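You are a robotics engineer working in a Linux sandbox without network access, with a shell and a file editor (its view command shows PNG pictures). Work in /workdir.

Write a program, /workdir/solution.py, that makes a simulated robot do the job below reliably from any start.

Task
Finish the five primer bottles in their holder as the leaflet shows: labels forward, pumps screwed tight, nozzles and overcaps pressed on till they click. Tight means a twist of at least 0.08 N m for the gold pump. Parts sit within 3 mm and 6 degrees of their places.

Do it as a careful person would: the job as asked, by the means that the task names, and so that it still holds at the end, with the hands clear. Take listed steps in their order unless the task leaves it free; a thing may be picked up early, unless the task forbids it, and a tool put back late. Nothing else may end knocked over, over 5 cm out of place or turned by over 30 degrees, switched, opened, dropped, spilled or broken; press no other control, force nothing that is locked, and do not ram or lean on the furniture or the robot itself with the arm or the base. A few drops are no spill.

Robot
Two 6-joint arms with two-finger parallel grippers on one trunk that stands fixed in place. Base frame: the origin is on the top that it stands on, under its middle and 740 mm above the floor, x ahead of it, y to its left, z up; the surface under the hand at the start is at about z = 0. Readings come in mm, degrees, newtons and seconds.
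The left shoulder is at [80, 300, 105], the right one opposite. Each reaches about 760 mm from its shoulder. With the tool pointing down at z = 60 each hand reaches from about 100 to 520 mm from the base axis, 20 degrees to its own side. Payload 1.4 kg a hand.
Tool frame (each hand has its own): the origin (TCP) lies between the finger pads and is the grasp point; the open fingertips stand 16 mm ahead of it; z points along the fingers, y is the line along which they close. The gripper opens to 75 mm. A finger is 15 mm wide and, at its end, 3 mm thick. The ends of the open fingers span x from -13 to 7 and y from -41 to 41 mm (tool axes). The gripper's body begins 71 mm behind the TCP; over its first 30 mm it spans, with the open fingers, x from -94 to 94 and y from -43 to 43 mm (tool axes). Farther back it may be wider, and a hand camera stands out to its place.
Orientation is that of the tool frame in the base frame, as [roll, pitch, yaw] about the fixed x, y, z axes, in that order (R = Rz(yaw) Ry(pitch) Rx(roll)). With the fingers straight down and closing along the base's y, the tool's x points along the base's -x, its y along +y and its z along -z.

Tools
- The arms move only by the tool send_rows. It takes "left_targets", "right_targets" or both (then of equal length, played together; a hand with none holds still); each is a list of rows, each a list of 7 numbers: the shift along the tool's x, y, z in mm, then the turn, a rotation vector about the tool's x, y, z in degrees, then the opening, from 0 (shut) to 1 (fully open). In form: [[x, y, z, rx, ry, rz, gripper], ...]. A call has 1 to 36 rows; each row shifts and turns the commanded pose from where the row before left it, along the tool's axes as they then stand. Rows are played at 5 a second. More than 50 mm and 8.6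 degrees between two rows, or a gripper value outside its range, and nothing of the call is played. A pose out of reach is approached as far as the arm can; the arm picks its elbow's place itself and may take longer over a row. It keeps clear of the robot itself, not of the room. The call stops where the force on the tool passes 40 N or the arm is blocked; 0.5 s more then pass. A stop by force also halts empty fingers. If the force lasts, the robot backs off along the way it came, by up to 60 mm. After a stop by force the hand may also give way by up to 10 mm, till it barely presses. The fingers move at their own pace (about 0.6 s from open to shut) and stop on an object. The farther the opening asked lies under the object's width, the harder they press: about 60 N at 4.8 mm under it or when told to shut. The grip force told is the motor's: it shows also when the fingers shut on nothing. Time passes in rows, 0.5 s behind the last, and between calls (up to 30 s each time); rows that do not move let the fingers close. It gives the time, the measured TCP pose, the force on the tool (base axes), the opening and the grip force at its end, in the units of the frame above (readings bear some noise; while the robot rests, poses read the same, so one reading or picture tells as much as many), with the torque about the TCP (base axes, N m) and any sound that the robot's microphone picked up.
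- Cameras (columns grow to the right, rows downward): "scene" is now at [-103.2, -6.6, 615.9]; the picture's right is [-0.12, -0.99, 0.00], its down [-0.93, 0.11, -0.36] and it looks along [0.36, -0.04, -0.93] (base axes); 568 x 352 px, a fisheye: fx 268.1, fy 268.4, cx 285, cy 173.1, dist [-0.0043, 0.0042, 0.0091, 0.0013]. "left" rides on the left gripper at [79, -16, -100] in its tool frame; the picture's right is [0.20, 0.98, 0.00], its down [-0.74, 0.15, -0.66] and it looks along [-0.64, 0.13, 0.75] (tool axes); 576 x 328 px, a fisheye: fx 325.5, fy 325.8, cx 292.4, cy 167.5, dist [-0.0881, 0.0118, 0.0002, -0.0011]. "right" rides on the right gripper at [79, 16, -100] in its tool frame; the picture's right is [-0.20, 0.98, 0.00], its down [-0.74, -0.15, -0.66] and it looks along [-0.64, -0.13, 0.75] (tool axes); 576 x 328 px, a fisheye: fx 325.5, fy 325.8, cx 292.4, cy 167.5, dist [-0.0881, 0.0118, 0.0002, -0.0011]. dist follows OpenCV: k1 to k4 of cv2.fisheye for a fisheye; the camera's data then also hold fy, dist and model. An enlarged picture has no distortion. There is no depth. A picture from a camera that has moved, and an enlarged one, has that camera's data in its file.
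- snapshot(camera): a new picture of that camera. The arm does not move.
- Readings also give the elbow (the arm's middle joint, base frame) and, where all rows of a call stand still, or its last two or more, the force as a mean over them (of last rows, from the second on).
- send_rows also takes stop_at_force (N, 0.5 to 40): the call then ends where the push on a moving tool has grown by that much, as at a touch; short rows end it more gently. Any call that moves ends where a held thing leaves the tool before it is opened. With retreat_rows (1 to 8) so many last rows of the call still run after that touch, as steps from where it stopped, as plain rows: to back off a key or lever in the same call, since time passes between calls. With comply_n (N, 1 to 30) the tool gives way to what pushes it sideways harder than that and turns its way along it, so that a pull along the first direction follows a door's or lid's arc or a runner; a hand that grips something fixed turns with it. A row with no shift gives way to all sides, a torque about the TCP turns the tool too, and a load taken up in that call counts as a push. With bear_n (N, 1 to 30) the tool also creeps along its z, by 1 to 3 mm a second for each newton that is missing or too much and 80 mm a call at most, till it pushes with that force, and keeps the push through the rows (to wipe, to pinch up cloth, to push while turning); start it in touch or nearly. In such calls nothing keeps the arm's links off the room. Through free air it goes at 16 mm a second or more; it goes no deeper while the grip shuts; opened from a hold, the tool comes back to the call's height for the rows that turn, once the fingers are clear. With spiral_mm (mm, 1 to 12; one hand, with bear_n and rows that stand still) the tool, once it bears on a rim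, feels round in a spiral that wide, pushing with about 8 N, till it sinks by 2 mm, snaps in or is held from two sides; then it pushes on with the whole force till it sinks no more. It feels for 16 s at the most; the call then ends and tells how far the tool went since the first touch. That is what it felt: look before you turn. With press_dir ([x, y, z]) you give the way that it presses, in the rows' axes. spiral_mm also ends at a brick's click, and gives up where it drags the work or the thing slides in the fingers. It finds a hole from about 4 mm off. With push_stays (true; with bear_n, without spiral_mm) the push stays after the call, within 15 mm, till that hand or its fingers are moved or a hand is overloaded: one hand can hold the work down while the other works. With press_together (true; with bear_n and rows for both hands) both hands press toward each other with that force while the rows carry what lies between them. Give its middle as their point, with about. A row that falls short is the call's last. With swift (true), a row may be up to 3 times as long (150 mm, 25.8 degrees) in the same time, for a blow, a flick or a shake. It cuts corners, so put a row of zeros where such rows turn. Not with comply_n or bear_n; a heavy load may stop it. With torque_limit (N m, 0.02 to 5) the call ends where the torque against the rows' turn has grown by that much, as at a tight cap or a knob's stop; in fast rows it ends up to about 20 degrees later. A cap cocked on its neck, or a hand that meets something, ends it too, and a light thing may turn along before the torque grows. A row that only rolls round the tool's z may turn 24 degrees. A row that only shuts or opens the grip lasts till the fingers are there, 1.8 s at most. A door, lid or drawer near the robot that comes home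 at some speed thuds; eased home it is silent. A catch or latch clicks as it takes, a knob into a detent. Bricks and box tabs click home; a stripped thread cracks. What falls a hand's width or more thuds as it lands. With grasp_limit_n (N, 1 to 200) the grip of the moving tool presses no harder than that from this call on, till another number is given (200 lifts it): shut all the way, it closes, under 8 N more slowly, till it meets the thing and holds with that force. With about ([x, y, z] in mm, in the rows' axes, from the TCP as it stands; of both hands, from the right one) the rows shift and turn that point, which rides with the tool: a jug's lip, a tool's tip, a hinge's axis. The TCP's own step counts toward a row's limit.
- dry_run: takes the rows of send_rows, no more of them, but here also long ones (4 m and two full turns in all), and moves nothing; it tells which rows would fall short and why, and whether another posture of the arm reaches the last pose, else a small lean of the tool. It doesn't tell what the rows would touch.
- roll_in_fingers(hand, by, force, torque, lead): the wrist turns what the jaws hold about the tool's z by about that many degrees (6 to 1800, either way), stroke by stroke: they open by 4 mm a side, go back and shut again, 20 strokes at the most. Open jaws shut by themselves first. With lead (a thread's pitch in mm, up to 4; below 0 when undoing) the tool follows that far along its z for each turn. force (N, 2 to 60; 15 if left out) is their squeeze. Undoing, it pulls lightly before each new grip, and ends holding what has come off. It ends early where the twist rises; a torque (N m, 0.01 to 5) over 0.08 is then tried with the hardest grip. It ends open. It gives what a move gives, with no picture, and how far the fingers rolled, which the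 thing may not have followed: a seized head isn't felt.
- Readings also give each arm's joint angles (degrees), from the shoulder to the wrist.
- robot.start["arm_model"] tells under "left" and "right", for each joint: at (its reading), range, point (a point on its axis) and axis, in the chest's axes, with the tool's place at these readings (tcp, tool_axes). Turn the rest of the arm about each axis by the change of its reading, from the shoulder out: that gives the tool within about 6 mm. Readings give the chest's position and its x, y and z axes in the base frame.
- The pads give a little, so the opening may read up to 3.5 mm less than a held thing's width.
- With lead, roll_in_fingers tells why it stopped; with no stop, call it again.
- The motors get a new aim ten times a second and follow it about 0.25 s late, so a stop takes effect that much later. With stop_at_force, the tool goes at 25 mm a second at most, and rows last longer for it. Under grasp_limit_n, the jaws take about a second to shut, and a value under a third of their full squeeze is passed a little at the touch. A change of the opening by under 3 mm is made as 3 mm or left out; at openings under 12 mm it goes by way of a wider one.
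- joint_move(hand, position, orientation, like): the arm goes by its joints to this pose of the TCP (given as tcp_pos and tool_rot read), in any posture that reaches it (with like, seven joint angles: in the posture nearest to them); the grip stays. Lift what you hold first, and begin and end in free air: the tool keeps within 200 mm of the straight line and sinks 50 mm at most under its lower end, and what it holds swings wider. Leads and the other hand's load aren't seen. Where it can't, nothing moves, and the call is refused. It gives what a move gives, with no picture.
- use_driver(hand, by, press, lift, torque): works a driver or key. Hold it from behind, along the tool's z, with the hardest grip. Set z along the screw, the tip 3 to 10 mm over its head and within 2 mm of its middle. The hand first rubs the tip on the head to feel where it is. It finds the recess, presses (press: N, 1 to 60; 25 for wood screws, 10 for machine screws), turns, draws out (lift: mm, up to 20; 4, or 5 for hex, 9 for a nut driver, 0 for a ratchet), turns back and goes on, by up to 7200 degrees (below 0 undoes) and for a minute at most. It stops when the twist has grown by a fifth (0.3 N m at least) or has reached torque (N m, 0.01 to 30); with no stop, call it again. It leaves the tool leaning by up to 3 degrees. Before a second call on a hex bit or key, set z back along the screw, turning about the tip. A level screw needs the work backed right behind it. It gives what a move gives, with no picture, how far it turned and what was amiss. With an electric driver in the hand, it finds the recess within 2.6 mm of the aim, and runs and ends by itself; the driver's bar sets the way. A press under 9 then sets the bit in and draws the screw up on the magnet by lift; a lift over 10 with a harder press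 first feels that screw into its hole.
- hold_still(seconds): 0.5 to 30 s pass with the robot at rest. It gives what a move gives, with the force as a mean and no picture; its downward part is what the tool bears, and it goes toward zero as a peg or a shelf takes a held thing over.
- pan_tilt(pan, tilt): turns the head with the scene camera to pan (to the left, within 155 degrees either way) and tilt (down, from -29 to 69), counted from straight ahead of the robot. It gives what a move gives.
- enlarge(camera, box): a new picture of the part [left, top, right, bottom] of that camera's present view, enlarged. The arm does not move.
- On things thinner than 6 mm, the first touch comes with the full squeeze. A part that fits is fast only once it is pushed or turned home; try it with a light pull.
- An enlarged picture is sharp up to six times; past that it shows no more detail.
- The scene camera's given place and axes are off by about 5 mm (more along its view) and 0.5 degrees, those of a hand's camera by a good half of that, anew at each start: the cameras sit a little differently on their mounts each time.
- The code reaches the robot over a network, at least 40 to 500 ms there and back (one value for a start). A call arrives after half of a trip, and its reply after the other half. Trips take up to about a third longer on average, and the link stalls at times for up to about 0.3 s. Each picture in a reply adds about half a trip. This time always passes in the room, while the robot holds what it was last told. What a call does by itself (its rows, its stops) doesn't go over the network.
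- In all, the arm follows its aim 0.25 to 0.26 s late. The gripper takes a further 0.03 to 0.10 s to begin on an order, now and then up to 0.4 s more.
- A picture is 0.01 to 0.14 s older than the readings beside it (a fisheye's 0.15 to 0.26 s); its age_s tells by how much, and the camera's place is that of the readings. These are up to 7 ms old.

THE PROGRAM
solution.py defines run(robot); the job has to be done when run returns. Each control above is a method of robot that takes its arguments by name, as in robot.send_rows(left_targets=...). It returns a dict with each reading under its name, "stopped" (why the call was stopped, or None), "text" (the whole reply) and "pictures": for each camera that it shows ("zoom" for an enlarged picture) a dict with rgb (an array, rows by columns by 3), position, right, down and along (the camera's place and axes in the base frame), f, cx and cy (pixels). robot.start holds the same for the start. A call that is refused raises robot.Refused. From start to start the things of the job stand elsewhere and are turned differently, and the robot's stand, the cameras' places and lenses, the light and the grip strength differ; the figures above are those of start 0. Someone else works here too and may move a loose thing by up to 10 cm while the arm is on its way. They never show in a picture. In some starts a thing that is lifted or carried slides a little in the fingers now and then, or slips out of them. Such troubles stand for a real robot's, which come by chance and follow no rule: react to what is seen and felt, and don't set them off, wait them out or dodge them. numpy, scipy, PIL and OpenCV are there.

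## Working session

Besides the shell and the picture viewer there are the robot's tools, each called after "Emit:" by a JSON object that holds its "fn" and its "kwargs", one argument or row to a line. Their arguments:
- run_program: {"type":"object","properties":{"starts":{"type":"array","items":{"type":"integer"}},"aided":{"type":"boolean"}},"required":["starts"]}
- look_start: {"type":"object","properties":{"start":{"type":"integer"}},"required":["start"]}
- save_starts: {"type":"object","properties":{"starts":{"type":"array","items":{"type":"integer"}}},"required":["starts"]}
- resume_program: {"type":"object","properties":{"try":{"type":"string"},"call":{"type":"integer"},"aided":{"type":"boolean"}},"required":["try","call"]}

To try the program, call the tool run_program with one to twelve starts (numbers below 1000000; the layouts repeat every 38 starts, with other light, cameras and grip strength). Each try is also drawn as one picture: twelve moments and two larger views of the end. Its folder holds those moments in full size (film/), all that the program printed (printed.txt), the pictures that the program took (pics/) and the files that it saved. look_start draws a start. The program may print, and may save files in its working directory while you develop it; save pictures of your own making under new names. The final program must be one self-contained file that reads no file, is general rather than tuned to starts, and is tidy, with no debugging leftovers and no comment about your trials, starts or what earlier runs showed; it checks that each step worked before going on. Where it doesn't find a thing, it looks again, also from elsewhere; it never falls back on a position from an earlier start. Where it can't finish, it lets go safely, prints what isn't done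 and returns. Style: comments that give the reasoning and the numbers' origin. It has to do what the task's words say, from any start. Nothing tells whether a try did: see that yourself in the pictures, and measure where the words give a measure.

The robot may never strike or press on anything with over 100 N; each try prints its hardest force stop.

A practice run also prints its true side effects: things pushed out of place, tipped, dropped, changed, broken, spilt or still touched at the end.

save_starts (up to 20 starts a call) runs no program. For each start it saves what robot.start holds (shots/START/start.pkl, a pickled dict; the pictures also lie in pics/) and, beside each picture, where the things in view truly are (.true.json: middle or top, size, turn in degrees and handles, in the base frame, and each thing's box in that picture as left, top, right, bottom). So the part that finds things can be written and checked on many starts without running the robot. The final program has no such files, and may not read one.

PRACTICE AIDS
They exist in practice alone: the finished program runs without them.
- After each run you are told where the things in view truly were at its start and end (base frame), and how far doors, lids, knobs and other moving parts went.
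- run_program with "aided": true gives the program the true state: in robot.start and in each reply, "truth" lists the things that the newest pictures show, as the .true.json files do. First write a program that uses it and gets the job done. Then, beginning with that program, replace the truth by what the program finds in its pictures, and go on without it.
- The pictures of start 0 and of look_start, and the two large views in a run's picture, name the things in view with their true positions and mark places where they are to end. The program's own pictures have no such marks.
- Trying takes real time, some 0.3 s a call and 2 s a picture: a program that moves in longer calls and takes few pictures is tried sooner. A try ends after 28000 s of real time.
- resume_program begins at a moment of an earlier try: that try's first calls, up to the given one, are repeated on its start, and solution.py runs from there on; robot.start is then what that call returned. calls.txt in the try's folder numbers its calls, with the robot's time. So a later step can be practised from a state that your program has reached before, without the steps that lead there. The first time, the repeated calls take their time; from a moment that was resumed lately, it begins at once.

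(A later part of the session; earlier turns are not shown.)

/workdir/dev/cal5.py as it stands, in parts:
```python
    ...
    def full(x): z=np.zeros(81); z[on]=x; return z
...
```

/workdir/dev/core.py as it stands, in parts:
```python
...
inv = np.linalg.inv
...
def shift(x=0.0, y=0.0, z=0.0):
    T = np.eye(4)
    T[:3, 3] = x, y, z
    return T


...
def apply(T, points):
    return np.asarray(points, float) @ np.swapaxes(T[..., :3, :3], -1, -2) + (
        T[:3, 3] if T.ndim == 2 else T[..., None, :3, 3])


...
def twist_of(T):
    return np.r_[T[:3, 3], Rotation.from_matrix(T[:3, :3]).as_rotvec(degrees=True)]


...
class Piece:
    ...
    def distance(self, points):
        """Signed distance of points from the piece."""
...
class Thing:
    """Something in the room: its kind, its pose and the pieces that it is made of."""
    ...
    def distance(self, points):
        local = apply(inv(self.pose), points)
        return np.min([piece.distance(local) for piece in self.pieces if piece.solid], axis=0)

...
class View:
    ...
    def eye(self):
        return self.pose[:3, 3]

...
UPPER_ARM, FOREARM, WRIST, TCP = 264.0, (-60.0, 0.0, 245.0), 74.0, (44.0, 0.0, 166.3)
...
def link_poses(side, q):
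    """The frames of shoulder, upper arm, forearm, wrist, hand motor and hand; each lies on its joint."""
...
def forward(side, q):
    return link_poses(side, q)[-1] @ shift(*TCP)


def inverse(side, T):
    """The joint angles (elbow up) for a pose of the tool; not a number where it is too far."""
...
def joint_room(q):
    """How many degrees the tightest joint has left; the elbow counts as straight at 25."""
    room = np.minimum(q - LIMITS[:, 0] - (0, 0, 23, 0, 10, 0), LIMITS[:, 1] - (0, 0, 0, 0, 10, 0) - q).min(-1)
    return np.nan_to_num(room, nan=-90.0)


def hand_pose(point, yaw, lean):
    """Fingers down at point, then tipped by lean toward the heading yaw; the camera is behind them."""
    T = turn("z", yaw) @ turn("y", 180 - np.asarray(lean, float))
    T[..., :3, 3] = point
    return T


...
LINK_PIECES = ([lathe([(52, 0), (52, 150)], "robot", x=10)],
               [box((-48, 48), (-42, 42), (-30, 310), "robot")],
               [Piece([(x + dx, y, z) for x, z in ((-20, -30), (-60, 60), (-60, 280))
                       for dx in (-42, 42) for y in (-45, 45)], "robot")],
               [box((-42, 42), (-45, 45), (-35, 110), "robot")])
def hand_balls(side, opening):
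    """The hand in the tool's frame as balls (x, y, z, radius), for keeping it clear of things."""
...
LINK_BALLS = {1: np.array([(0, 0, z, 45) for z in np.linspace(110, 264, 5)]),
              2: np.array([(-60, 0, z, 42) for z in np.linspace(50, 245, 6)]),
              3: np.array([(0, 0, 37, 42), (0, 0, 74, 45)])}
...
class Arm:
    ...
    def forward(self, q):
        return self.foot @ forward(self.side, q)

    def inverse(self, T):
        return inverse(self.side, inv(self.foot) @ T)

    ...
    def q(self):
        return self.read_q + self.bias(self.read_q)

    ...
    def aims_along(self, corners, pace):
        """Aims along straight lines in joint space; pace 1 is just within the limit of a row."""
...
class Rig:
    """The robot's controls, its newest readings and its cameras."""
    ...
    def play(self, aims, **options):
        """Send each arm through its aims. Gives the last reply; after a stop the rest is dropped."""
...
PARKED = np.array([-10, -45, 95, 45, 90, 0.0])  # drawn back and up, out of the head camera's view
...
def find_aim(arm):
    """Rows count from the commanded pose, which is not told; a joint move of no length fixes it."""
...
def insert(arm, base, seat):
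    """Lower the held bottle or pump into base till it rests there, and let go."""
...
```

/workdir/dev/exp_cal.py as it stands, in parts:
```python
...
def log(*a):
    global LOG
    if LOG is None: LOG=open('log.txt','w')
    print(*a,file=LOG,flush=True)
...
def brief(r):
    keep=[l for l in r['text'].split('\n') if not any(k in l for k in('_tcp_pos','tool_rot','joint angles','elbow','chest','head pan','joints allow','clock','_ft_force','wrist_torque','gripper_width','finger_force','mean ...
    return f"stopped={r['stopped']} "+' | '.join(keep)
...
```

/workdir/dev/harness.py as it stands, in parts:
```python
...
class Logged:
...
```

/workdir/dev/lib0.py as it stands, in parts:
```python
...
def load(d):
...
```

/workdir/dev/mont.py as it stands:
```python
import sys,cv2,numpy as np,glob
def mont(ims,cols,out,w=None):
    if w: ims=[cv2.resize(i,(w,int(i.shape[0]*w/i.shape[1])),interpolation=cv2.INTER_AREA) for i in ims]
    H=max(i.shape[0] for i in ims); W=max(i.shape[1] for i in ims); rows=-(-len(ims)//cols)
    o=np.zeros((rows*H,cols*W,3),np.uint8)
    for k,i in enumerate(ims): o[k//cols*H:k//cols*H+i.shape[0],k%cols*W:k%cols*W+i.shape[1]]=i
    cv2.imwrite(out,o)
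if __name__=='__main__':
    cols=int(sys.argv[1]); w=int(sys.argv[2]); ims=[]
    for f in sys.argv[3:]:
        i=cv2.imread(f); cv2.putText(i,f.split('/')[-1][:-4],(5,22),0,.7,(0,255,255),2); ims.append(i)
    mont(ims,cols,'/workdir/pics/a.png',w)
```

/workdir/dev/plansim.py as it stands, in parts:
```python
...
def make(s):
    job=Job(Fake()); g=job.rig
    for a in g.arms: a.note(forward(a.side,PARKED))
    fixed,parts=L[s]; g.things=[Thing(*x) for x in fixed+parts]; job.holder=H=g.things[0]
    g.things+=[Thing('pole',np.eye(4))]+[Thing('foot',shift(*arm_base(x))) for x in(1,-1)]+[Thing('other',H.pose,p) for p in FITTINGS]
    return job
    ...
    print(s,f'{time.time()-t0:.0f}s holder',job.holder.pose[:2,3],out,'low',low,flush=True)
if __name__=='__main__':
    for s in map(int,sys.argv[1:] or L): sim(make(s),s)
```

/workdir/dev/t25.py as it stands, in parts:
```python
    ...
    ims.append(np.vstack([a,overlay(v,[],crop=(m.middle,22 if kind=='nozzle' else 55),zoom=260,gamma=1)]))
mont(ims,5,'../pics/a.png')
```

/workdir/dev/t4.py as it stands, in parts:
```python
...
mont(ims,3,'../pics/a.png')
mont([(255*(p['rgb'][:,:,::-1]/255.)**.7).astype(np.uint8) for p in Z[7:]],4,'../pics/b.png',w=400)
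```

```bash
cd /workdir/dev; cat > maps.py <<'E'
from plansim import *
COL=dict(green=(0,160,0),yellow=(0,200,220),orange=(0,120,255),pink=(180,100,255),purple=(200,0,120),pump=(0,140,200),nozzle=(255,255,255),overcap=(0,0,0),holder=(110,100,90),rack=(235,235,235),leaflet=(200,255,255),pole=(60,60,60),foot=(60,60,60),other=(120,120,160),stack=(255,0,0),robot=(255,0,0))
def draw(things,k=0.62,box=(-60,680,-620,660),text='',marks=()):
    x0,x1,y0,y1=box; im=np.full((int((x1-x0)*k),int((y1-y0)*k),3),(130,165,190),np.uint8)
    px=lambda c: np.int32(np.c_[(y1-c[:,1])*k,(x1-c[:,0])*k]*8)
    for t in things:
        for p in t.pieces:
            c=apply(t.pose,p.corners)
            if t.kind=='pole' and p is t.pieces[1]: continue
            col=COL[t.kind] if p.colour not in('white','dark','light') or t.kind in('nozzle','overcap','rack','leaflet') and p.solid else (255,255,255) if p.colour!='dark' else (30,30,30)
            if t.kind=='robot': cv2.polylines(im,[cv2.convexHull(px(c))],True,col,1,cv2.LINE_AA,3)
            else: cv2.fillConvexPoly(im,cv2.convexHull(px(c)),col,cv2.LINE_AA,3)
    for s in(1,-1): cv2.circle(im,tuple(px(np.array([[60,300*s]]))[0]),int(55*k*8),(60,60,60),1,cv2.LINE_AA,3)
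    for m in marks: cv2.circle(im,tuple(px(np.array([m]))[0]),int(55*k*8),(0,0,255),1,cv2.LINE_AA,3)
    cv2.putText(im,text,(4,18),0,.6,(0,0,0),2); return im
if __name__=='__main__':
    F={1:[(455,-142),(262,-151)],2:[(291,-226),(153,-294)],4:[(263,42)],5:[(286,-193)],6:[(247,5),(489,-193)],7:[(310,-107)],8:[(345,-17)],9:[(264,-15)],10:[(188,-364)],11:[(154,283),(335,-1),(573,-20),(628,-13)],15:[(180,-237),(192,-326),(157,-376),(243,-381)],17:[(203,94),(384,1)],18:[(246,-377)]}
    ims=[draw(make(s).rig.things,text=str(s),marks=F.get(s,())) for s in L]
    from mont import mont
    mont(ims[:8],2,'../pics/a.png'); mont(ims[8:],2,'../pics/b.png')
E
python maps.py
```

```text
(no output)
```

View /workdir/pics/a.png

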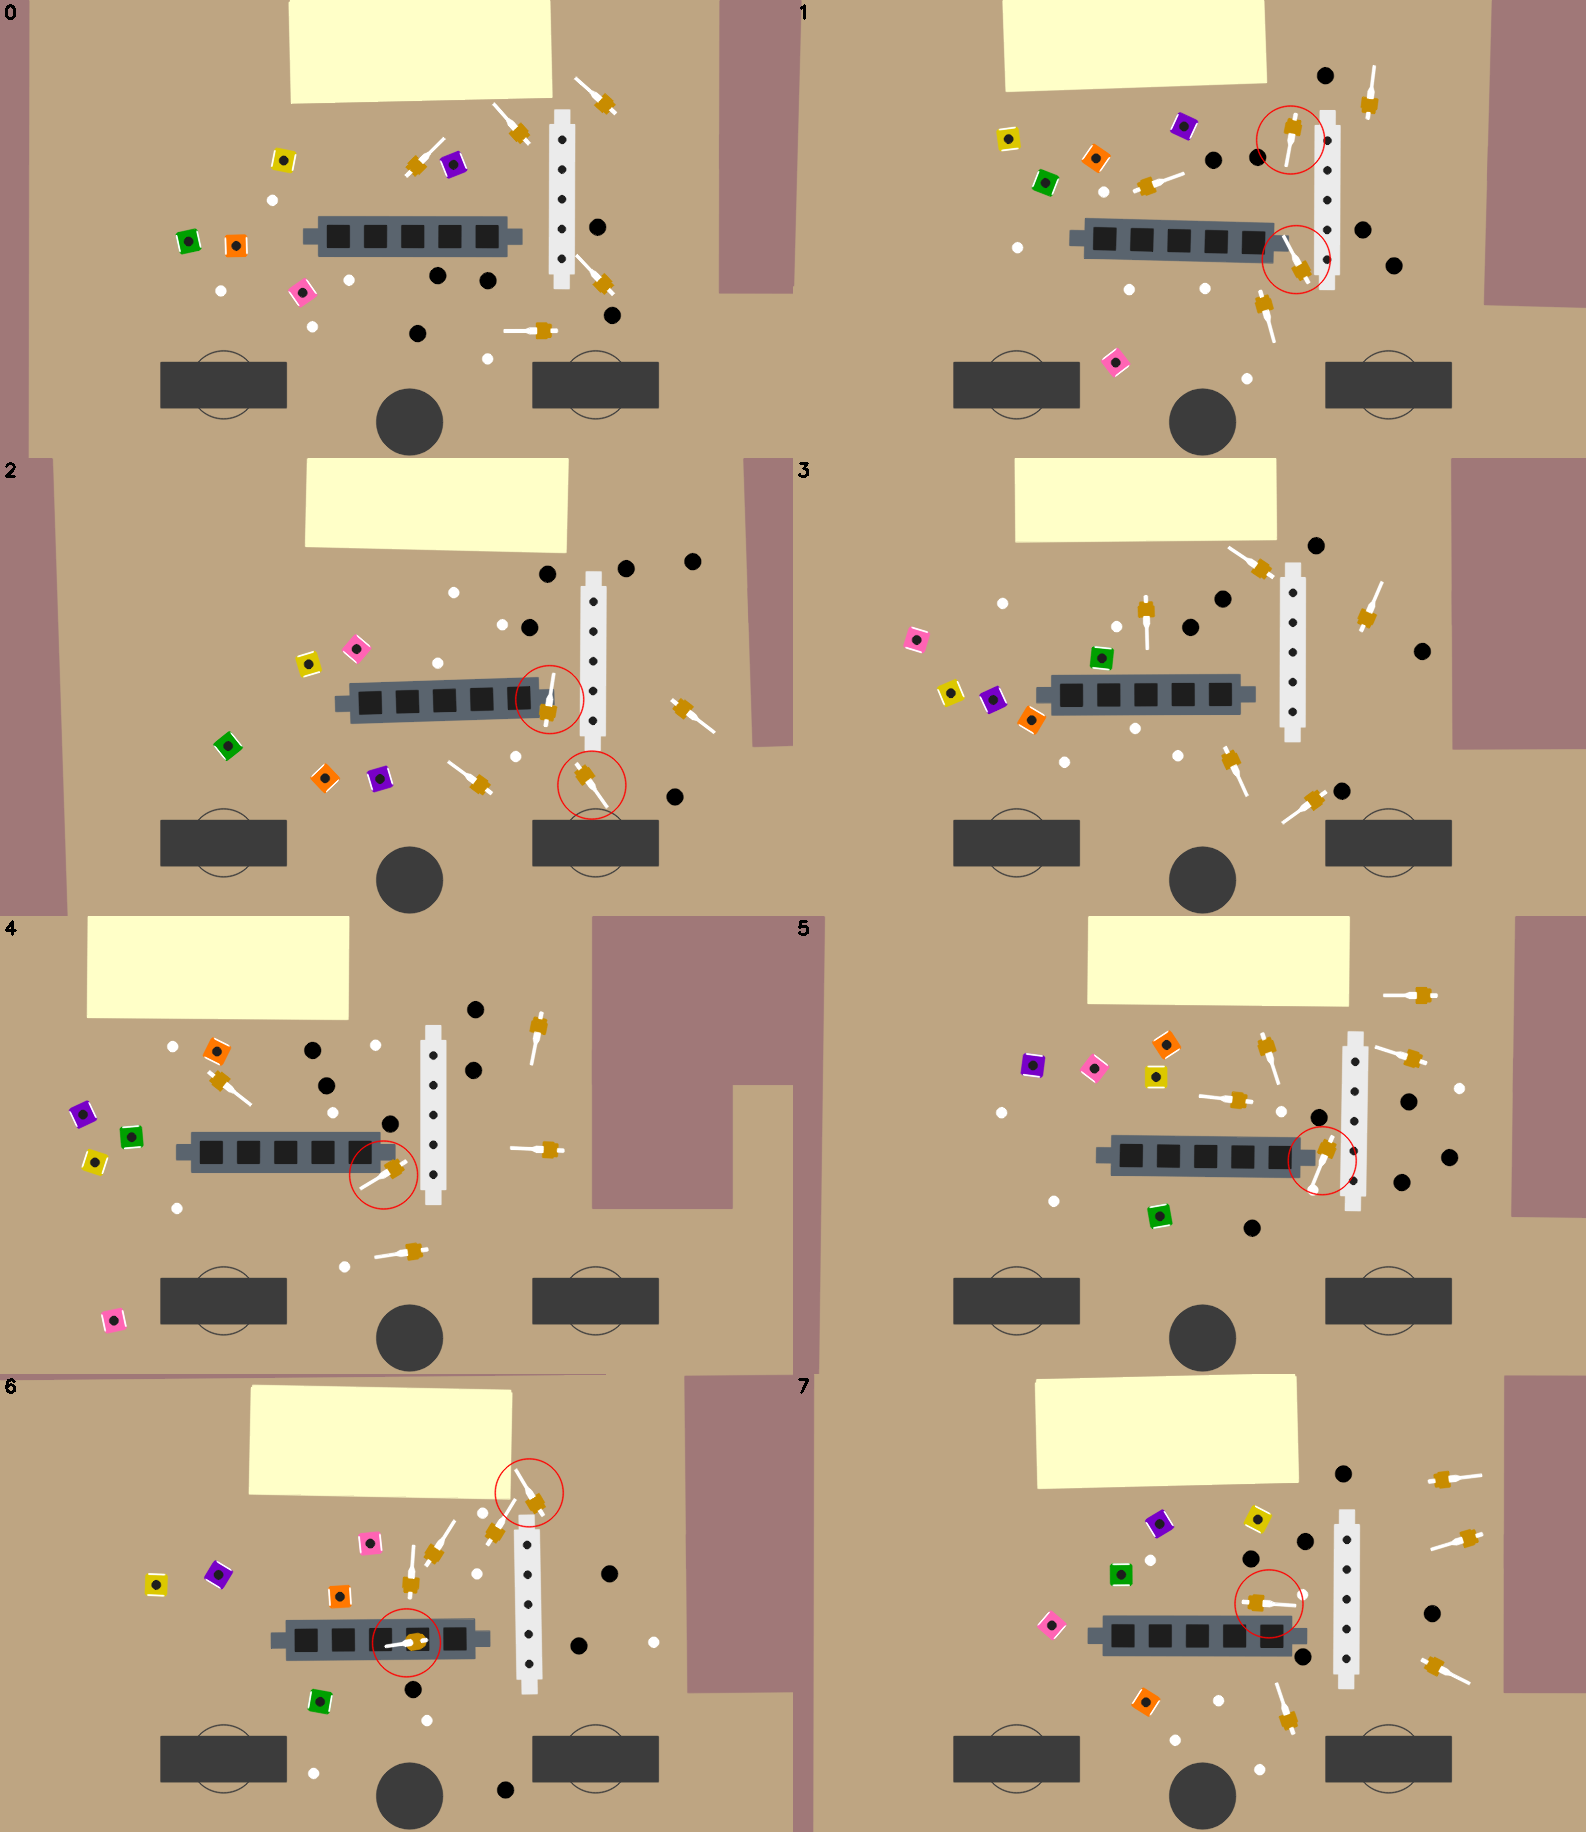

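View /workdir/pics/b.png

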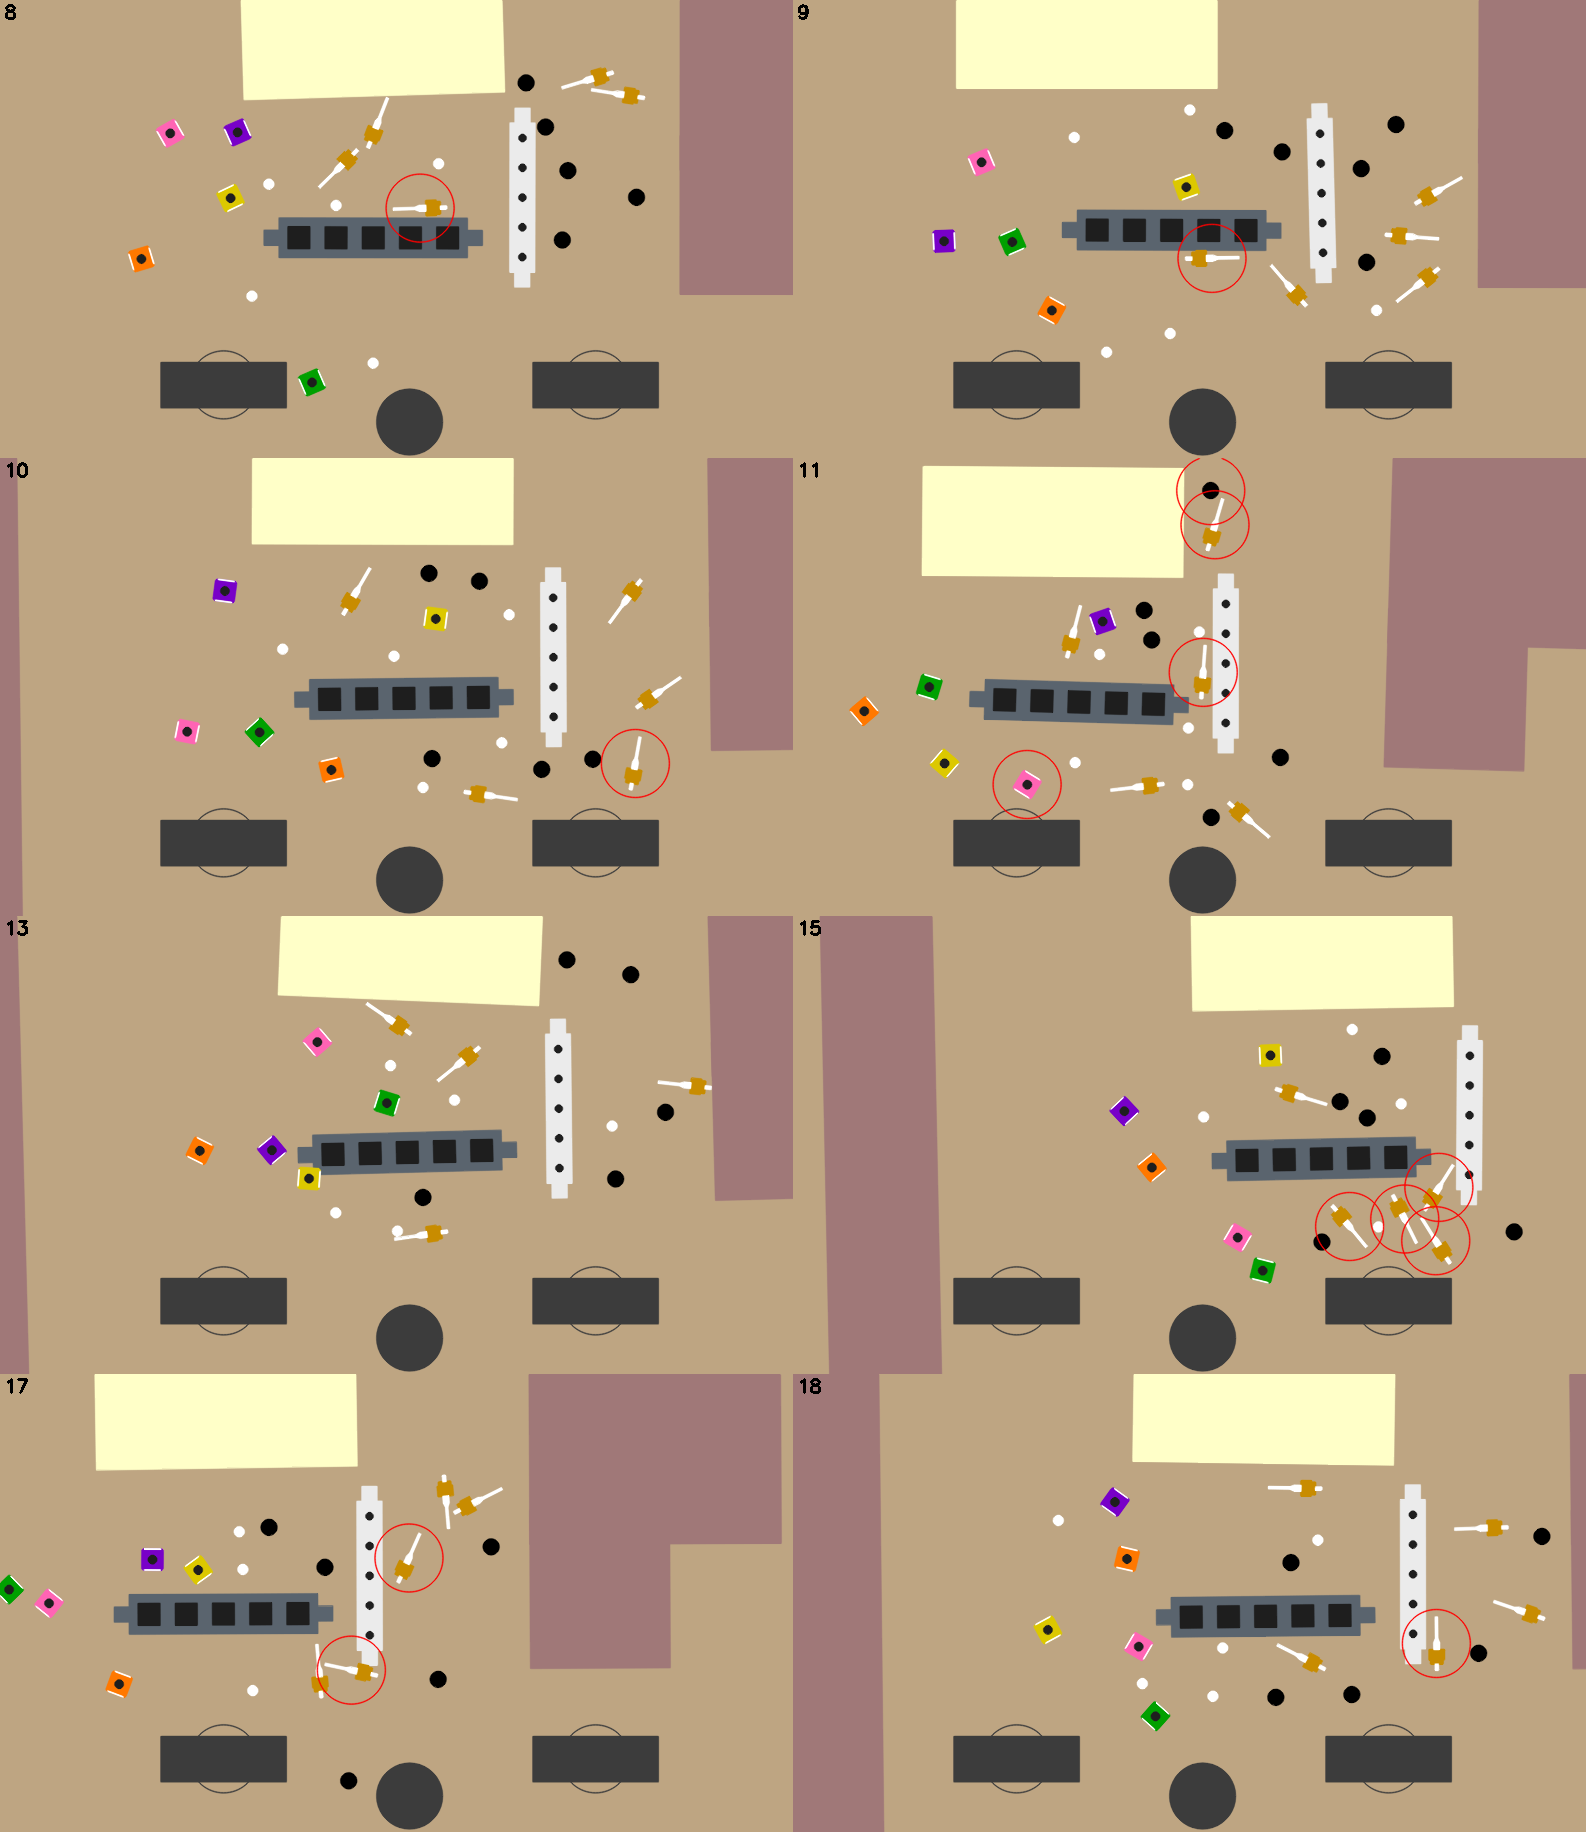

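```bash
cd /workdir/dev; cat > calls.py <<'E'
from runner import *
d='/workdir/runs/'+sys.argv[1]; L=pickle.load(open(d+'/log.pkl','rb')); a,b=int(sys.argv[2]),int(sys.argv[3]); arm=sys.argv[4]
for e in L:
    if a<=e['n']<=b:
        r=e['reply']; k={x:y for x,y in e['args'].items() if 'targets' not in x and x not in('position','orientation','hand')}; rows=e['args'].get(arm+'_targets')
        s=f"{e['n']} {e['name']} {k if k else ''}"
        if rows: s+=f" n{len(rows)} sum{np.sum(rows,0)[:6]} g{rows[-1][6]*75:.0f}"
        if arm+'_tcp_pos' in r: s+=f" -> {r[arm+'_tcp_pos']} q{np.delete(r[arm+'_joint angles'],2)} F{r[arm+'_ft_force']} w{r[arm+'_gripper_width']} "+(brief(r)[:250] if r['stopped'] or 'heard' in r['text'] else '')
        print(s)
E
python calls.py 026_start0 512 524 right; echo; python calls.py 026_start7 201 208 left;  python calls.py 026_start7 205 206 right; ls ../runs/026_start1/dbg | tr '\n' ' '; grep -n "\[17[0-9]\|\[51[0-9]" ../runs/026_start1/log.txt ../runs/026_start0/log.txt | cut -c1-200
```

```text
512 send_rows  n2 sum[-1.6  0.2 -7.8  0.4 -0.3  0.1] g0 -> [280.8, -112.3, 91.6] q[ 75.4  -0.8 144.8  25.4 150.6 -99. ] F[3.0, 1.2, -1.6] w23.8 
513 send_rows  n2 sum[ 0.  0.  0.  0. -0. -0.] g34 -> [279.0, -114.0, 91.0] q[ 75.7  -0.8 144.8  26.9 150.5 -98.8] F[1.3, 0.4, 0.4] w33.9 
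514 send_rows  n4 sum[ 23.1   1.  -19.9  -0.3  -0.1  -0.3] g34 -> [271.4, -116.0, 117.1] q[ 77.4  -5.3 140.8  38.9 150.2 -95.6] F[0.6, -0.6, -1.3] w33.9 
515 send_rows  n14 sum[ 69.5 -22.9   5.5 -21.9 -47.5  59.2] g37 -> [289.4, -107.3, 136.2] q[ 47.6   6.3  95.1  75.8  89.4 -68.8] F[2.5, 3.2, 1.5] w36.9 
516 enlarge {'camera': 'right', 'box': [161, 0, 389, 227]}
517 send_rows  n9 sum[ 3.2  1.5 44.8 -0.1  0.2  0. ] g37 -> [290.7, -110.0, 114.0] q[ 47.6   3.7 103.2  67.5  90.5 -68.5] F[-2.4, 1.0, 15.3] w36.8 
518 send_rows  n2 sum[ 4.4 -3.4 19.4 -2.   0.3  0.3] g37 -> [293.1, -110.2, 109.8] q[ 47.2   4.5 103.4  67.1  90.4 -68.8] F[-8.4, 1.4, 23.4] w36.4 
519 send_rows  n2 sum[ 3.4 -1.8 15.8 -1.7  0.1  0.3] g37 -> [293.8, -111.4, 107.5] q[ 46.7   5.9 102.2  68.3  89.9 -68.9] F[-11.7, 0.3, 30.0] w36.3 
520 send_rows  n2 sum[ 2.3 -1.7 13.5 -0.3  0.2 -0.2] g37 -> [290.6, -113.4, 115.2] q[ 47.1   5.1 101.4  70.   90.3 -68.3] F[-1.1, 1.3, 4.6] w36.8 stopped=stopped in row 2 (right hand): the force on the tool passed its limit at 42 N (the readings are from after the stop); the commanded pose is now the measured one stops so far: 1, the hardest at 42 N | stopped in row 2 (right hand): the force o
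521 joint_move  -> [289.6, -113.1, 116.1] q[ 47.3   5.  101.3  70.2  90.4 -68.2] F[2.5, 2.7, 1.7] w36.9 
522 send_rows  n2 sum[-0.7  0.9 -0.9 -0.   0.1 -0.2] g37 -> [290.6, -113.6, 115.6] q[ 47.1   5.  101.5  70.   90.4 -68.3] F[-0.3, 0.5, -1.2] w36.9 
523 send_rows  n2 sum[ 0.  0. -0.  0. -0. -0.] g47 -> [290.3, -113.2, 115.5] q[ 47.2   5.  101.5  70.   90.4 -68.3] F[0.8, 0.1, 0.9] w46.9 
524 send_rows  n2 sum[ 0.2 -1.2 -9.3  0.   0.   0.1] g47 -> [290.0, -113.3, 123.4] q[ 47.2   5.   99.7  71.9  90.4 -68.3] F[-0.6, -0.5, -0.9] w46.9 

201 dry_run 
202 send_rows  -> [266.7, 335.1, 415.1] q[ -7.8 -45.5  94.9  49.3  91.8  -1.6] F[-0.3, 0.4, -0.7] w56.5 
203 enlarge {'camera': 'right', 'box': [142, 0, 393, 251]}
204 send_rows  -> [266.7, 335.3, 415.1] q[ -7.9 -45.5  94.9  49.3  91.8  -1.6] F[0.4, -0.2, 0.9] w56.5 
205 enlarge {'camera': 'right', 'box': [140, 0, 419, 279]}
206 send_rows {'stop_at_force': 14} -> [266.6, 335.4, 415.1] q[ -7.9 -45.5  94.9  49.3  91.8  -1.6] F[0.1, 0.2, -0.3] w56.5 stopped=stopped in row 2 (right hand): the force on the tool changed by as much as was asked; the commanded pose now lies on the row's line, as far along as the tool got stopped in row 2 (right hand): the force on the tool changed by as much as was a
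207 joint_move  -> [266.6, 335.4, 415.1] q[ -7.9 -45.5  94.9  49.3  91.8  -1.6] F[1.0, -1.1, 0.2] w56.5 
208 send_rows  -> [266.6, 335.4, 415.1] q[ -7.9 -45.5  94.9  49.3  91.8  -1.6] F[0.3, 0.4, -0.9] w56.5 
205 enlarge {'camera': 'right', 'box': [140, 0, 419, 279]}
206 send_rows {'stop_at_force': 14} n4 sum[ 9.   0.4 13.   0.3  0.1  0.4] g47 -> [270.0, 233.8, 67.0] q[ 71.   50.3  49.9  46.  102.9  17.1] F[1.8, 7.0, 1.2] w46.6 stopped=stopped in row 2 (right hand): the force on the tool changed by as much as was asked; the commanded pose now lies on the row's line, as far along as the tool got stopped in row 2 (right hand): the force on the tool changed by as much as was a
0078_0.jpg 0080_1.jpg 0090_2.jpg 0093_3.jpg 0093_4.jpg 0102_5.jpg 0102_6.jpg 0105_7.jpg 0107_8.jpg 0113_9.jpg 0116_0.jpg 0116_1.jpg 0125_2.jpg 0125_3.jpg 0128_4.jpg 0130_5.jpg 0135_6.jpg 0138_7.jpg 0138_8.jpg 0146_0.jpg 0146_9.jpg 0149_1.jpg 0151_2.jpg 0155_3.jpg 0158_4.jpg 0158_5.jpg 0170_6.jpg 0170_7.jpg 0173_8.jpg 0175_9.jpg 0198_0.jpg 0200_1.jpg 0206_2.jpg 0209_3.jpg 0209_4.jpg 0217_5.jpg 0240_6.jpg 0242_7.jpg 0252_8.jpg 0254_9.jpg 0261_0.jpg 0263_1.jpg 0268_2.jpg 0271_3.jpg 0271_4.jpg 0281_5.jpg 0281_6.jpg 0285_7.jpg 0287_8.jpg 0294_9.jpg 0297_0.jpg 0297_1.jpg 0307_2.jpg 0341_3.jpg 0341_4.jpg 0344_5.jpg 0346_6.jpg 0354_7.jpg 0357_8.jpg 0357_9.jpg 0370_0.jpg 0401_1.jpg 0401_2.jpg 0405_3.jpg 0407_4.jpg 0414_5.jpg 0417_6.jpg 0417_7.jpg 0427_8.jpg 0427_9.jpg 0437_0.jpg 0437_1.jpg 0448_2.jpg 0488_3.jpg 0488_4.jpg ../runs/026_start1/log.txt:47:  [170] measure holder score 0.92 seen 0.41 moved [-0.3  0.6 -1.7 -0.2 -0.6  0.3]
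../runs/026_start1/log.txt:48:  [170] measure pink score 0.93 seen 0.52 moved [ 0.   0.2  0.9  0.3  0.4 -0.4]
../runs/026_start1/log.txt:49:  [170] seated [ 0.3 -0.4  0.9 -0.3 -0.4 -0.4]
../runs/026_start1/log.txt:51:== [171 235s 257r] purple(477,37,38|0) left 335 23 score 30.4 -> 4 [1, 1, 1, 1, 0]
../runs/026_start1/log.txt:52:  [173] measure purple score 0.89 seen 0.65 moved [ 0.6  0.5 -1.2 -0.3 -0.   0.5]
../runs/026_start1/log.txt:53:  [175] measure purple score 0.52 seen 0.71 moved [4.4 2.1 1.2 0.2 0.  2.3]
../runs/026_start1/log.txt:54:!! [175 239s 262r] the purple is not where it should be | stopped=None 1.73 times; it has an f, cx and cy of its own
../runs/026_start0/log.txt:43:  [170] hold pink score 0.91 seen 0.50 moved [-0.4  0.1 -0.9 -0.1 -0.7 -0.1]
../runs/026_start0/log.txt:44:  [173] hold pink score 0.84 seen 0.53 moved [ 0.6 -0.1 -0.6  0.  -0.1 -0.1]
../runs/026_start0/log.txt:45:  [173] measure holder score 0.93 seen 0.19 moved [-0.1  0.9  0.4 -0.  -0.  -0.1]
../runs/026_start0/log.txt:144:  [511] inserted -1.2037092440587998
../runs/026_start0/log.txt:145:  [516] measure stack score 0.96 seen 0.21 moved [ 1.6 -1.1  0.7 -0.  -0.1  0.4]
```

```bash
cd /workdir/dev; python mont.py 3 520 ../runs/026_start0/dbg/0516_*.jpg ../runs/026_start1/dbg/0173_*.jpg ../runs/026_start1/dbg/0175_*.jpg; sed -n 136,150p ../runs/026_start0/log.txt | cut -c1-220; python calls.py 026_start0 505 512 right
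```

```text
checkpoint 486
== [488 927s 821r] pump(527,-297,12|90) right 49 29 score 30.1 -> 4 [2, 2, 1, 1, 1]
  [490] measure pump score 0.90 seen 0.60 moved [ 1.  -1.3 -0.7  0.  -0.   0.1]
  [492] measure pump score 0.88 seen 0.56 moved [-0.1  0.2 -0.7 -0.1  0.1 -0. ]
  [500] gripped width 23.8 force 28.9
  [502] hold pump score 0.75 seen 0.47 moved [-0.6  0.  -0.1  0.1  0.9  1.3]
  [505] hold pump score 0.84 seen 0.47 moved [-0.  -0.   0.1 -0.   0.  -0. ]
  [505] measure stack score 1.00 seen 0.25 moved [ 2.  -0.1  0.6  0.2  0.4 -0.3]
  [511] inserted -1.2037092440587998
  [516] measure stack score 0.96 seen 0.21 moved [ 1.6 -1.1  0.7 -0.  -0.1  0.4]
  [520] ~~ send_rows stopped=stopped in row 2 (right hand): the force on the tool passed its limit at 42 N (the readings are from after the stop); the commanded pose is now the measured one stops so far: 1, the hardest a
!! [520 982s 869r] the right arm does not follow | stopped=stopped in row 2 (right hand): the force on the tool passed its limit at 42 N (the readings are from after the stop); the commanded pose is now the measured one 
  File "core.py", line 2023, in step Screwing(self.rig, base, part).run() ~~~~~~~~~~~~~~~~~~~~~~~~~~~~~~~~~~^^
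  File "core.py", line 1861, in run settle(arm, self.pose(self.first), 0.9) ~~~~~~^^^^^^^^^^^^^^^^^^^^^^^^^^^^^^^^^
  File "core.py", line 986, in settle raise Trouble(f"the {arm.name} arm does not follow")
505 enlarge {'camera': 'right', 'box': [158, 42, 443, 326]}
506 send_rows  n3 sum[-3.1  0.   4.2 -0.2 -0.3  0.3] g0 -> [278.3, -113.2, 154.4] q[ 75.6 -10.5 135.5  45.1 149.2 -99.8] F[-0.2, 0.5, 0.7] w23.8 
507 send_rows  n2 sum[ 4.  -1.5  4.6 -0.3  0.6  0.1] g0 -> [282.9, -113.2, 153.8] q[  74.6  -10.   135.5   43.7  149.4 -101.1] F[0.4, -0.6, -0.4] w23.8 
508 send_rows  n2 sum[ 2.5 -1.   0.9  0.1  0.3  0.1] g0 -> [285.5, -112.4, 154.7] q[  74.   -10.   135.5   42.8  149.5 -102.4] F[0.2, -0.8, -0.5] w23.8 
509 send_rows  n7 sum[-30.7   1.4  16.5   0.1   0.2   0.5] g0 -> [285.2, -110.4, 122.1] q[  74.2   -6.   140.7   32.9  149.7 -102. ] F[1.3, -1.5, -1.0] w23.8 
510 send_rows  n2 sum[-1.4  1.8  1.2 -0.2 -0.1 -0.4] g0 -> [285.7, -112.8, 119.8] q[  74.    -6.   141.3   32.5  149.8 -102.4] F[-0.5, 0.9, 0.7] w23.8 
511 send_rows  n10 sum[-29.7   1.6  15.7   0.   -0.1   0. ] g0 -> [285.5, -112.9, 91.2] q[  74.2   -1.   145.2   23.4  150.4 -102.1] F[0.2, -1.0, 2.9] w23.8 
512 send_rows  n2 sum[-1.6  0.2 -7.8  0.4 -0.3  0.1] g0 -> [280.8, -112.3, 91.6] q[ 75.4  -0.8 144.8  25.4 150.6 -99. ] F[3.0, 1.2, -1.6] w23.8 
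```

View /workdir/pics/a.png

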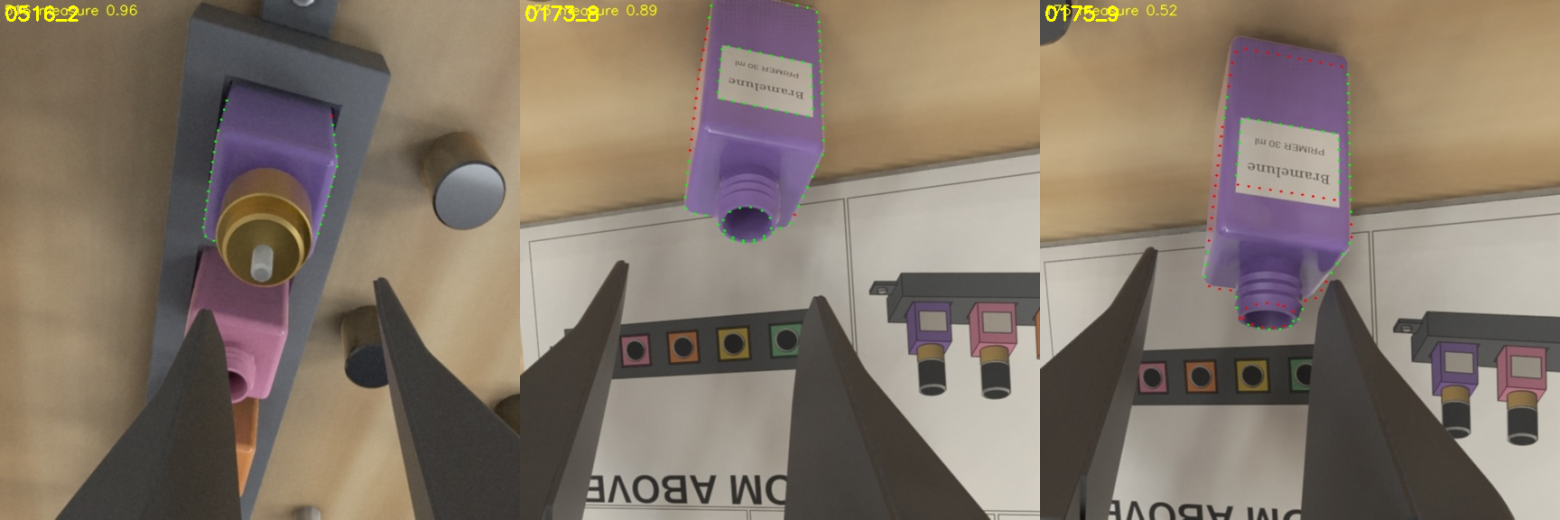

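```bash
cd /workdir/dev; grep -n "other arm" ../runs/026_*/log.txt | cut -c1-420; cat > t32.py <<'E'
from runner import *
import glob
for d in sorted(glob.glob('/workdir/runs/026_*')):
    L=pickle.load(open(d+'/log.pkl','rb'))
    for e in L:
        r=e['reply']
        if 'text' in r and ('other arm' in r['text'] or "robot's body" in r['text']):
            print(d[-6:],e['n'],e['name'],[l[:260] for l in r['text'].split('\n') if 'other arm' in l or "robot's body" in l][:1])
            if 'left_tcp_pos' in r: print('   ',r['left_joint angles'],r['right_joint angles'],r['left_tcp_pos'],r['right_tcp_pos'],r['right_tool_rot'])
E
python t32.py | head -30
```

```text
../runs/026_start0/log.txt:93:!! [305 526s 510r] the right hand was stopped | stopped=out of reach right hand out of reach, approached as far as the arm can: row 8 (row 8: the arm would meet the other arm; short by 4.0 mm and 0.0 degrees)
start0 305 send_rows ['right hand out of reach, approached as far as the arm can: row 8 (row 8: the arm would meet the other arm; short by 4.0 mm and 0.0 degrees)']
    [-11.2, -45.7, 0.0, 95.7, 43.0, 89.3, -0.1] [83.2, 50.4, 0.0, 71.1, 62.4, 156.4, -82.1] [274.1, 340.3, 436.5] [281.9, 127.5, 96.3] [-171.7, -66.2, -17.6]
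start0 564 dry_run ["left hand would fall short: row 19 (row 19: the arm would meet the robot's body; short by 23.0 mm and 0.0 degrees; no clear posture reaches the last pose from here)"]
start0 565 dry_run ["left hand would fall short: row 19 (row 19: the arm would meet the robot's body; short by 23.0 mm and 0.0 degrees; no clear posture reaches the last pose from here)"]
start0 566 dry_run ["left hand would fall short: row 19 (row 19: the arm would meet the robot's body; short by 23.0 mm and 0.0 degrees; no clear posture reaches the last pose from here)"]
start0 567 dry_run ["left hand would fall short: row 19 (row 19: the arm would meet the robot's body; short by 23.0 mm and 0.0 degrees; no clear posture reaches the last pose from here)"]
start0 568 dry_run ["left hand would fall short: row 19 (row 19: the arm would meet the robot's body; short by 23.0 mm and 0.0 degrees; no clear posture reaches the last pose from here)"]
start0 569 dry_run ["left hand would fall short: row 19 (row 19: the arm would meet the robot's body; short by 23.0 mm and 0.0 degrees; no clear posture reaches the last pose from here)"]
start0 570 dry_run ["left hand would fall short: row 19 (row 19: the arm would meet the robot's body; short by 23.0 mm and 0.0 degrees; no clear posture reaches the last pose from here)"]
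start0 571 dry_run ["left hand would fall short: row 19 (row 19: the arm would meet the robot's body; short by 23.0 mm and 0.0 degrees; no clear posture reaches the last pose from here)"]
start0 572 dry_run ["left hand would fall short: row 19 (row 19: the arm would meet the robot's body; short by 23.0 mm and 0.0 degrees; no clear posture reaches the last pose from here)"]
start0 573 dry_run ["left hand would fall short: row 19 (row 19: the arm would meet the robot's body; short by 23.0 mm and 0.0 degrees; no clear posture reaches the last pose from here)"]
start0 574 dry_run ["left hand would fall short: row 19 (row 19: the arm would meet the robot's body; short by 23.0 mm and 0.0 degrees; no clear posture reaches the last pose from here)"]
start0 575 dry_run ["left hand would fall short: row 19 (row 19: the arm would meet the robot's body; short by 23.0 mm and 0.0 degrees; no clear posture reaches the last pose from here)"]
start0 576 dry_run ["left hand would fall short: row 19 (row 19: the arm would meet the robot's body; short by 23.0 mm and 0.0 degrees; no clear posture reaches the last pose from here)"]
start0 577 dry_run ["left hand would fall short: row 19 (row 19: the arm would meet the robot's body; short by 23.0 mm and 0.0 degrees; no clear posture reaches the last pose from here)"]
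start0 578 dry_run ["left hand would fall short: row 19 (row 19: the arm would meet the robot's body; short by 23.0 mm and 0.0 degrees; no clear posture reaches the last pose from here)"]
start0 579 dry_run ["left hand would fall short: row 19 (row 19: the arm would meet the robot's body; short by 23.0 mm and 0.0 degrees; no clear posture reaches the last pose from here)"]
start0 580 dry_run ["left hand would fall short: row 19 (row 19: the arm would meet the robot's body; short by 23.0 mm and 0.0 degrees; no clear posture reaches the last pose from here)"]
start0 581 dry_run ["left hand would fall short: row 19 (row 19: the arm would meet the robot's body; short by 23.0 mm and 0.0 degrees; no clear posture reaches the last pose from here)"]
start0 582 dry_run ["left hand would fall short: row 19 (row 19: the arm would meet the robot's body; short by 23.0 mm and 0.0 degrees; no clear posture reaches the last pose from here)"]
start0 583 dry_run ["left hand would fall short: row 19 (row 19: the arm would meet the robot's body; short by 23.0 mm and 0.0 degrees; no clear posture reaches the last pose from here)"]
start0 584 dry_run ["left hand would fall short: row 19 (row 19: the arm would meet the robot's body; short by 23.0 mm and 0.0 degrees; no clear posture reaches the last pose from here)"]
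start0 585 dry_run ["left hand would fall short: row 19 (row 19: the arm would meet the robot's body; short by 23.0 mm and 0.0 degrees; no clear posture reaches the last pose from here)"]
start0 586 dry_run ["left hand would fall short: row 19 (row 19: the arm would meet the robot's body; short by 23.0 mm and 0.0 degrees; no clear posture reaches the last pose from here)"]
start0 587 dry_run ["left hand would fall short: row 19 (row 19: the arm would meet the robot's body; short by 23.0 mm and 0.0 degrees; no clear posture reaches the last pose from here)"]
start0 588 dry_run ["left hand would fall short: row 19 (row 19: the arm would meet the robot's body; short by 23.0 mm and 0.0 degrees; no clear posture reaches the last pose from here)"]
start0 589 dry_run ["left hand would fall short: row 19 (row 19: the arm would meet the robot's body; short by 23.0 mm and 0.0 degrees; no clear posture reaches the last pose from here)"]
start0 590 dry_run ["left hand would fall short: row 19 (row 19: the arm would meet the robot's body; short by 23.0 mm and 0.0 degrees; no clear posture reaches the last pose from here)"]
start0 591 dry_run ["left hand would fall short: row 19 (row 19: the arm would meet the robot's body; short by 23.0 mm and 0.0 degrees; no clear posture reaches the last pose from here)"]Traceback (most recent call last):
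  File "/workdir/dev/t32.py", line 8, in <module>
    print(d[-6:],e['n'],e['name'],[l[:260] for l in r['text'].split('\n') if 'other arm' in l or "robot's body" in l][:1])
    ~~~~~^^^^^^^^^^^^^^^^^^^^^^^^^^^^^^^^^^^^^^^^^^^^^^^^^^^^^^^^^^^^^^^^^^^^^^^^^^^^^^^^^^^^^^^^^^^^^^^^^^^^^^^^^^^^^^^^^
BrokenPipeError: [Errno 32] Broken pipe
```

```bash
cd /workdir/dev
cat > exp_self.py <<'E'
from runner import *
import re
def parts(side,q):
    fr=link_poses(side,q); hb=hand_balls(side,40.); hand=apply(fr[-1]@shift(*TCP),hb[:,:3])
    mine={'hand':(hand,hb[:,3]),**{k:(apply(fr[k],b[:,:3]),b[:,3]) for k,b in LINK_BALLS.items()}}
    out={}
    for k in (0,1): out['hand-own%d'%k]=(LINK_PIECES[k][0].distance(apply(inv(fr[k]),hand))-hb[:,3]).min(-1)
    ofr=link_poses(-side,PARKED); pole=Thing('pole',np.eye(4))
    for n,(c,r) in mine.items():
        out[f'{n}-pole']=(pole.distance(c)-r).min(-1)
        for k in range(3): out[f'{n}-other{k}']=(LINK_PIECES[k][0].distance(apply(inv(ofr[k]),c))-r).min(-1)
    return out
def go(robot):
    robot=Logged(robot); g=Rig(robot); st=int(os.getcwd().split('start')[-1]); rng=np.random.default_rng(st); R=[]
    g.play({a:a.aims_along([PARKED],1) for a in g.arms})
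    for a in g.arms: find_aim(a)
    t0=time.time(); count=collections.Counter()
    while len(R)<330 and time.time()-t0<420:
        a=g.arms[rng.integers(2)]; n=300
        T=hand_pose(rng.uniform((-20,-480,10),(330,480,160),(n,3)),rng.uniform(0,360,n),rng.uniform(-70,70,n)); q=inverse(a.side,T); q=q[joint_room(q)>2]
        if not len(q): continue
        P=parts(a.side,q); G=np.array(list(P.values())); m=G.min(0); ok=np.flatnonzero((m<5)&(m>-25))
        if not len(ok): continue
        names=list(P); k=min(ok,key=lambda k:count[names[G[:,k].argmin()]]); goal=q[k]
        s=np.r_[np.clip(goal[0]-rng.uniform(0,35),-60,70),np.clip(goal[1]+rng.uniform(-25,15),-20,60),np.clip(goal[2]-rng.uniform(15,40),40,170),goal[3:]]
        line=np.linspace(s,goal,80); gl=np.min(list(parts(a.side,line).values()),0)
        if gl[0]<65: continue
        i0=max(np.flatnonzero(gl<62)[0]-1,0); pre=np.linspace(inverse(a.side,a.aim),line[i0],11)[1:]
        if np.min(list(parts(a.side,pre[:-1]).values()))<55: continue
        path=np.vstack([pre,np.linspace(line[i0],goal,27)[1:]]); aims=[a.aim]+list(forward(a.side,path))
        rows=[[*map(float,twist_of(inv(x)@y)),40/75] for x,y in zip(aims,aims[1:])]
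        try: txt=robot.dry_run(**{a.name+'_targets':rows})['text']
        except robot.Refused as e: continue
        count[names[G[:,k].argmin()]]+=1
        R.append((a.side,path,txt,g.arms[a.side>0].read_q))
    pickle.dump(R,open('self.pkl','wb')); print(len(R),time.time()-t0)
E
cat > /workdir/solution.py <<'E'
import sys; sys.path.insert(0,'/workdir/dev')
from exp_self import go
def run(robot): go(robot)
E
```

```text
(no output)
```

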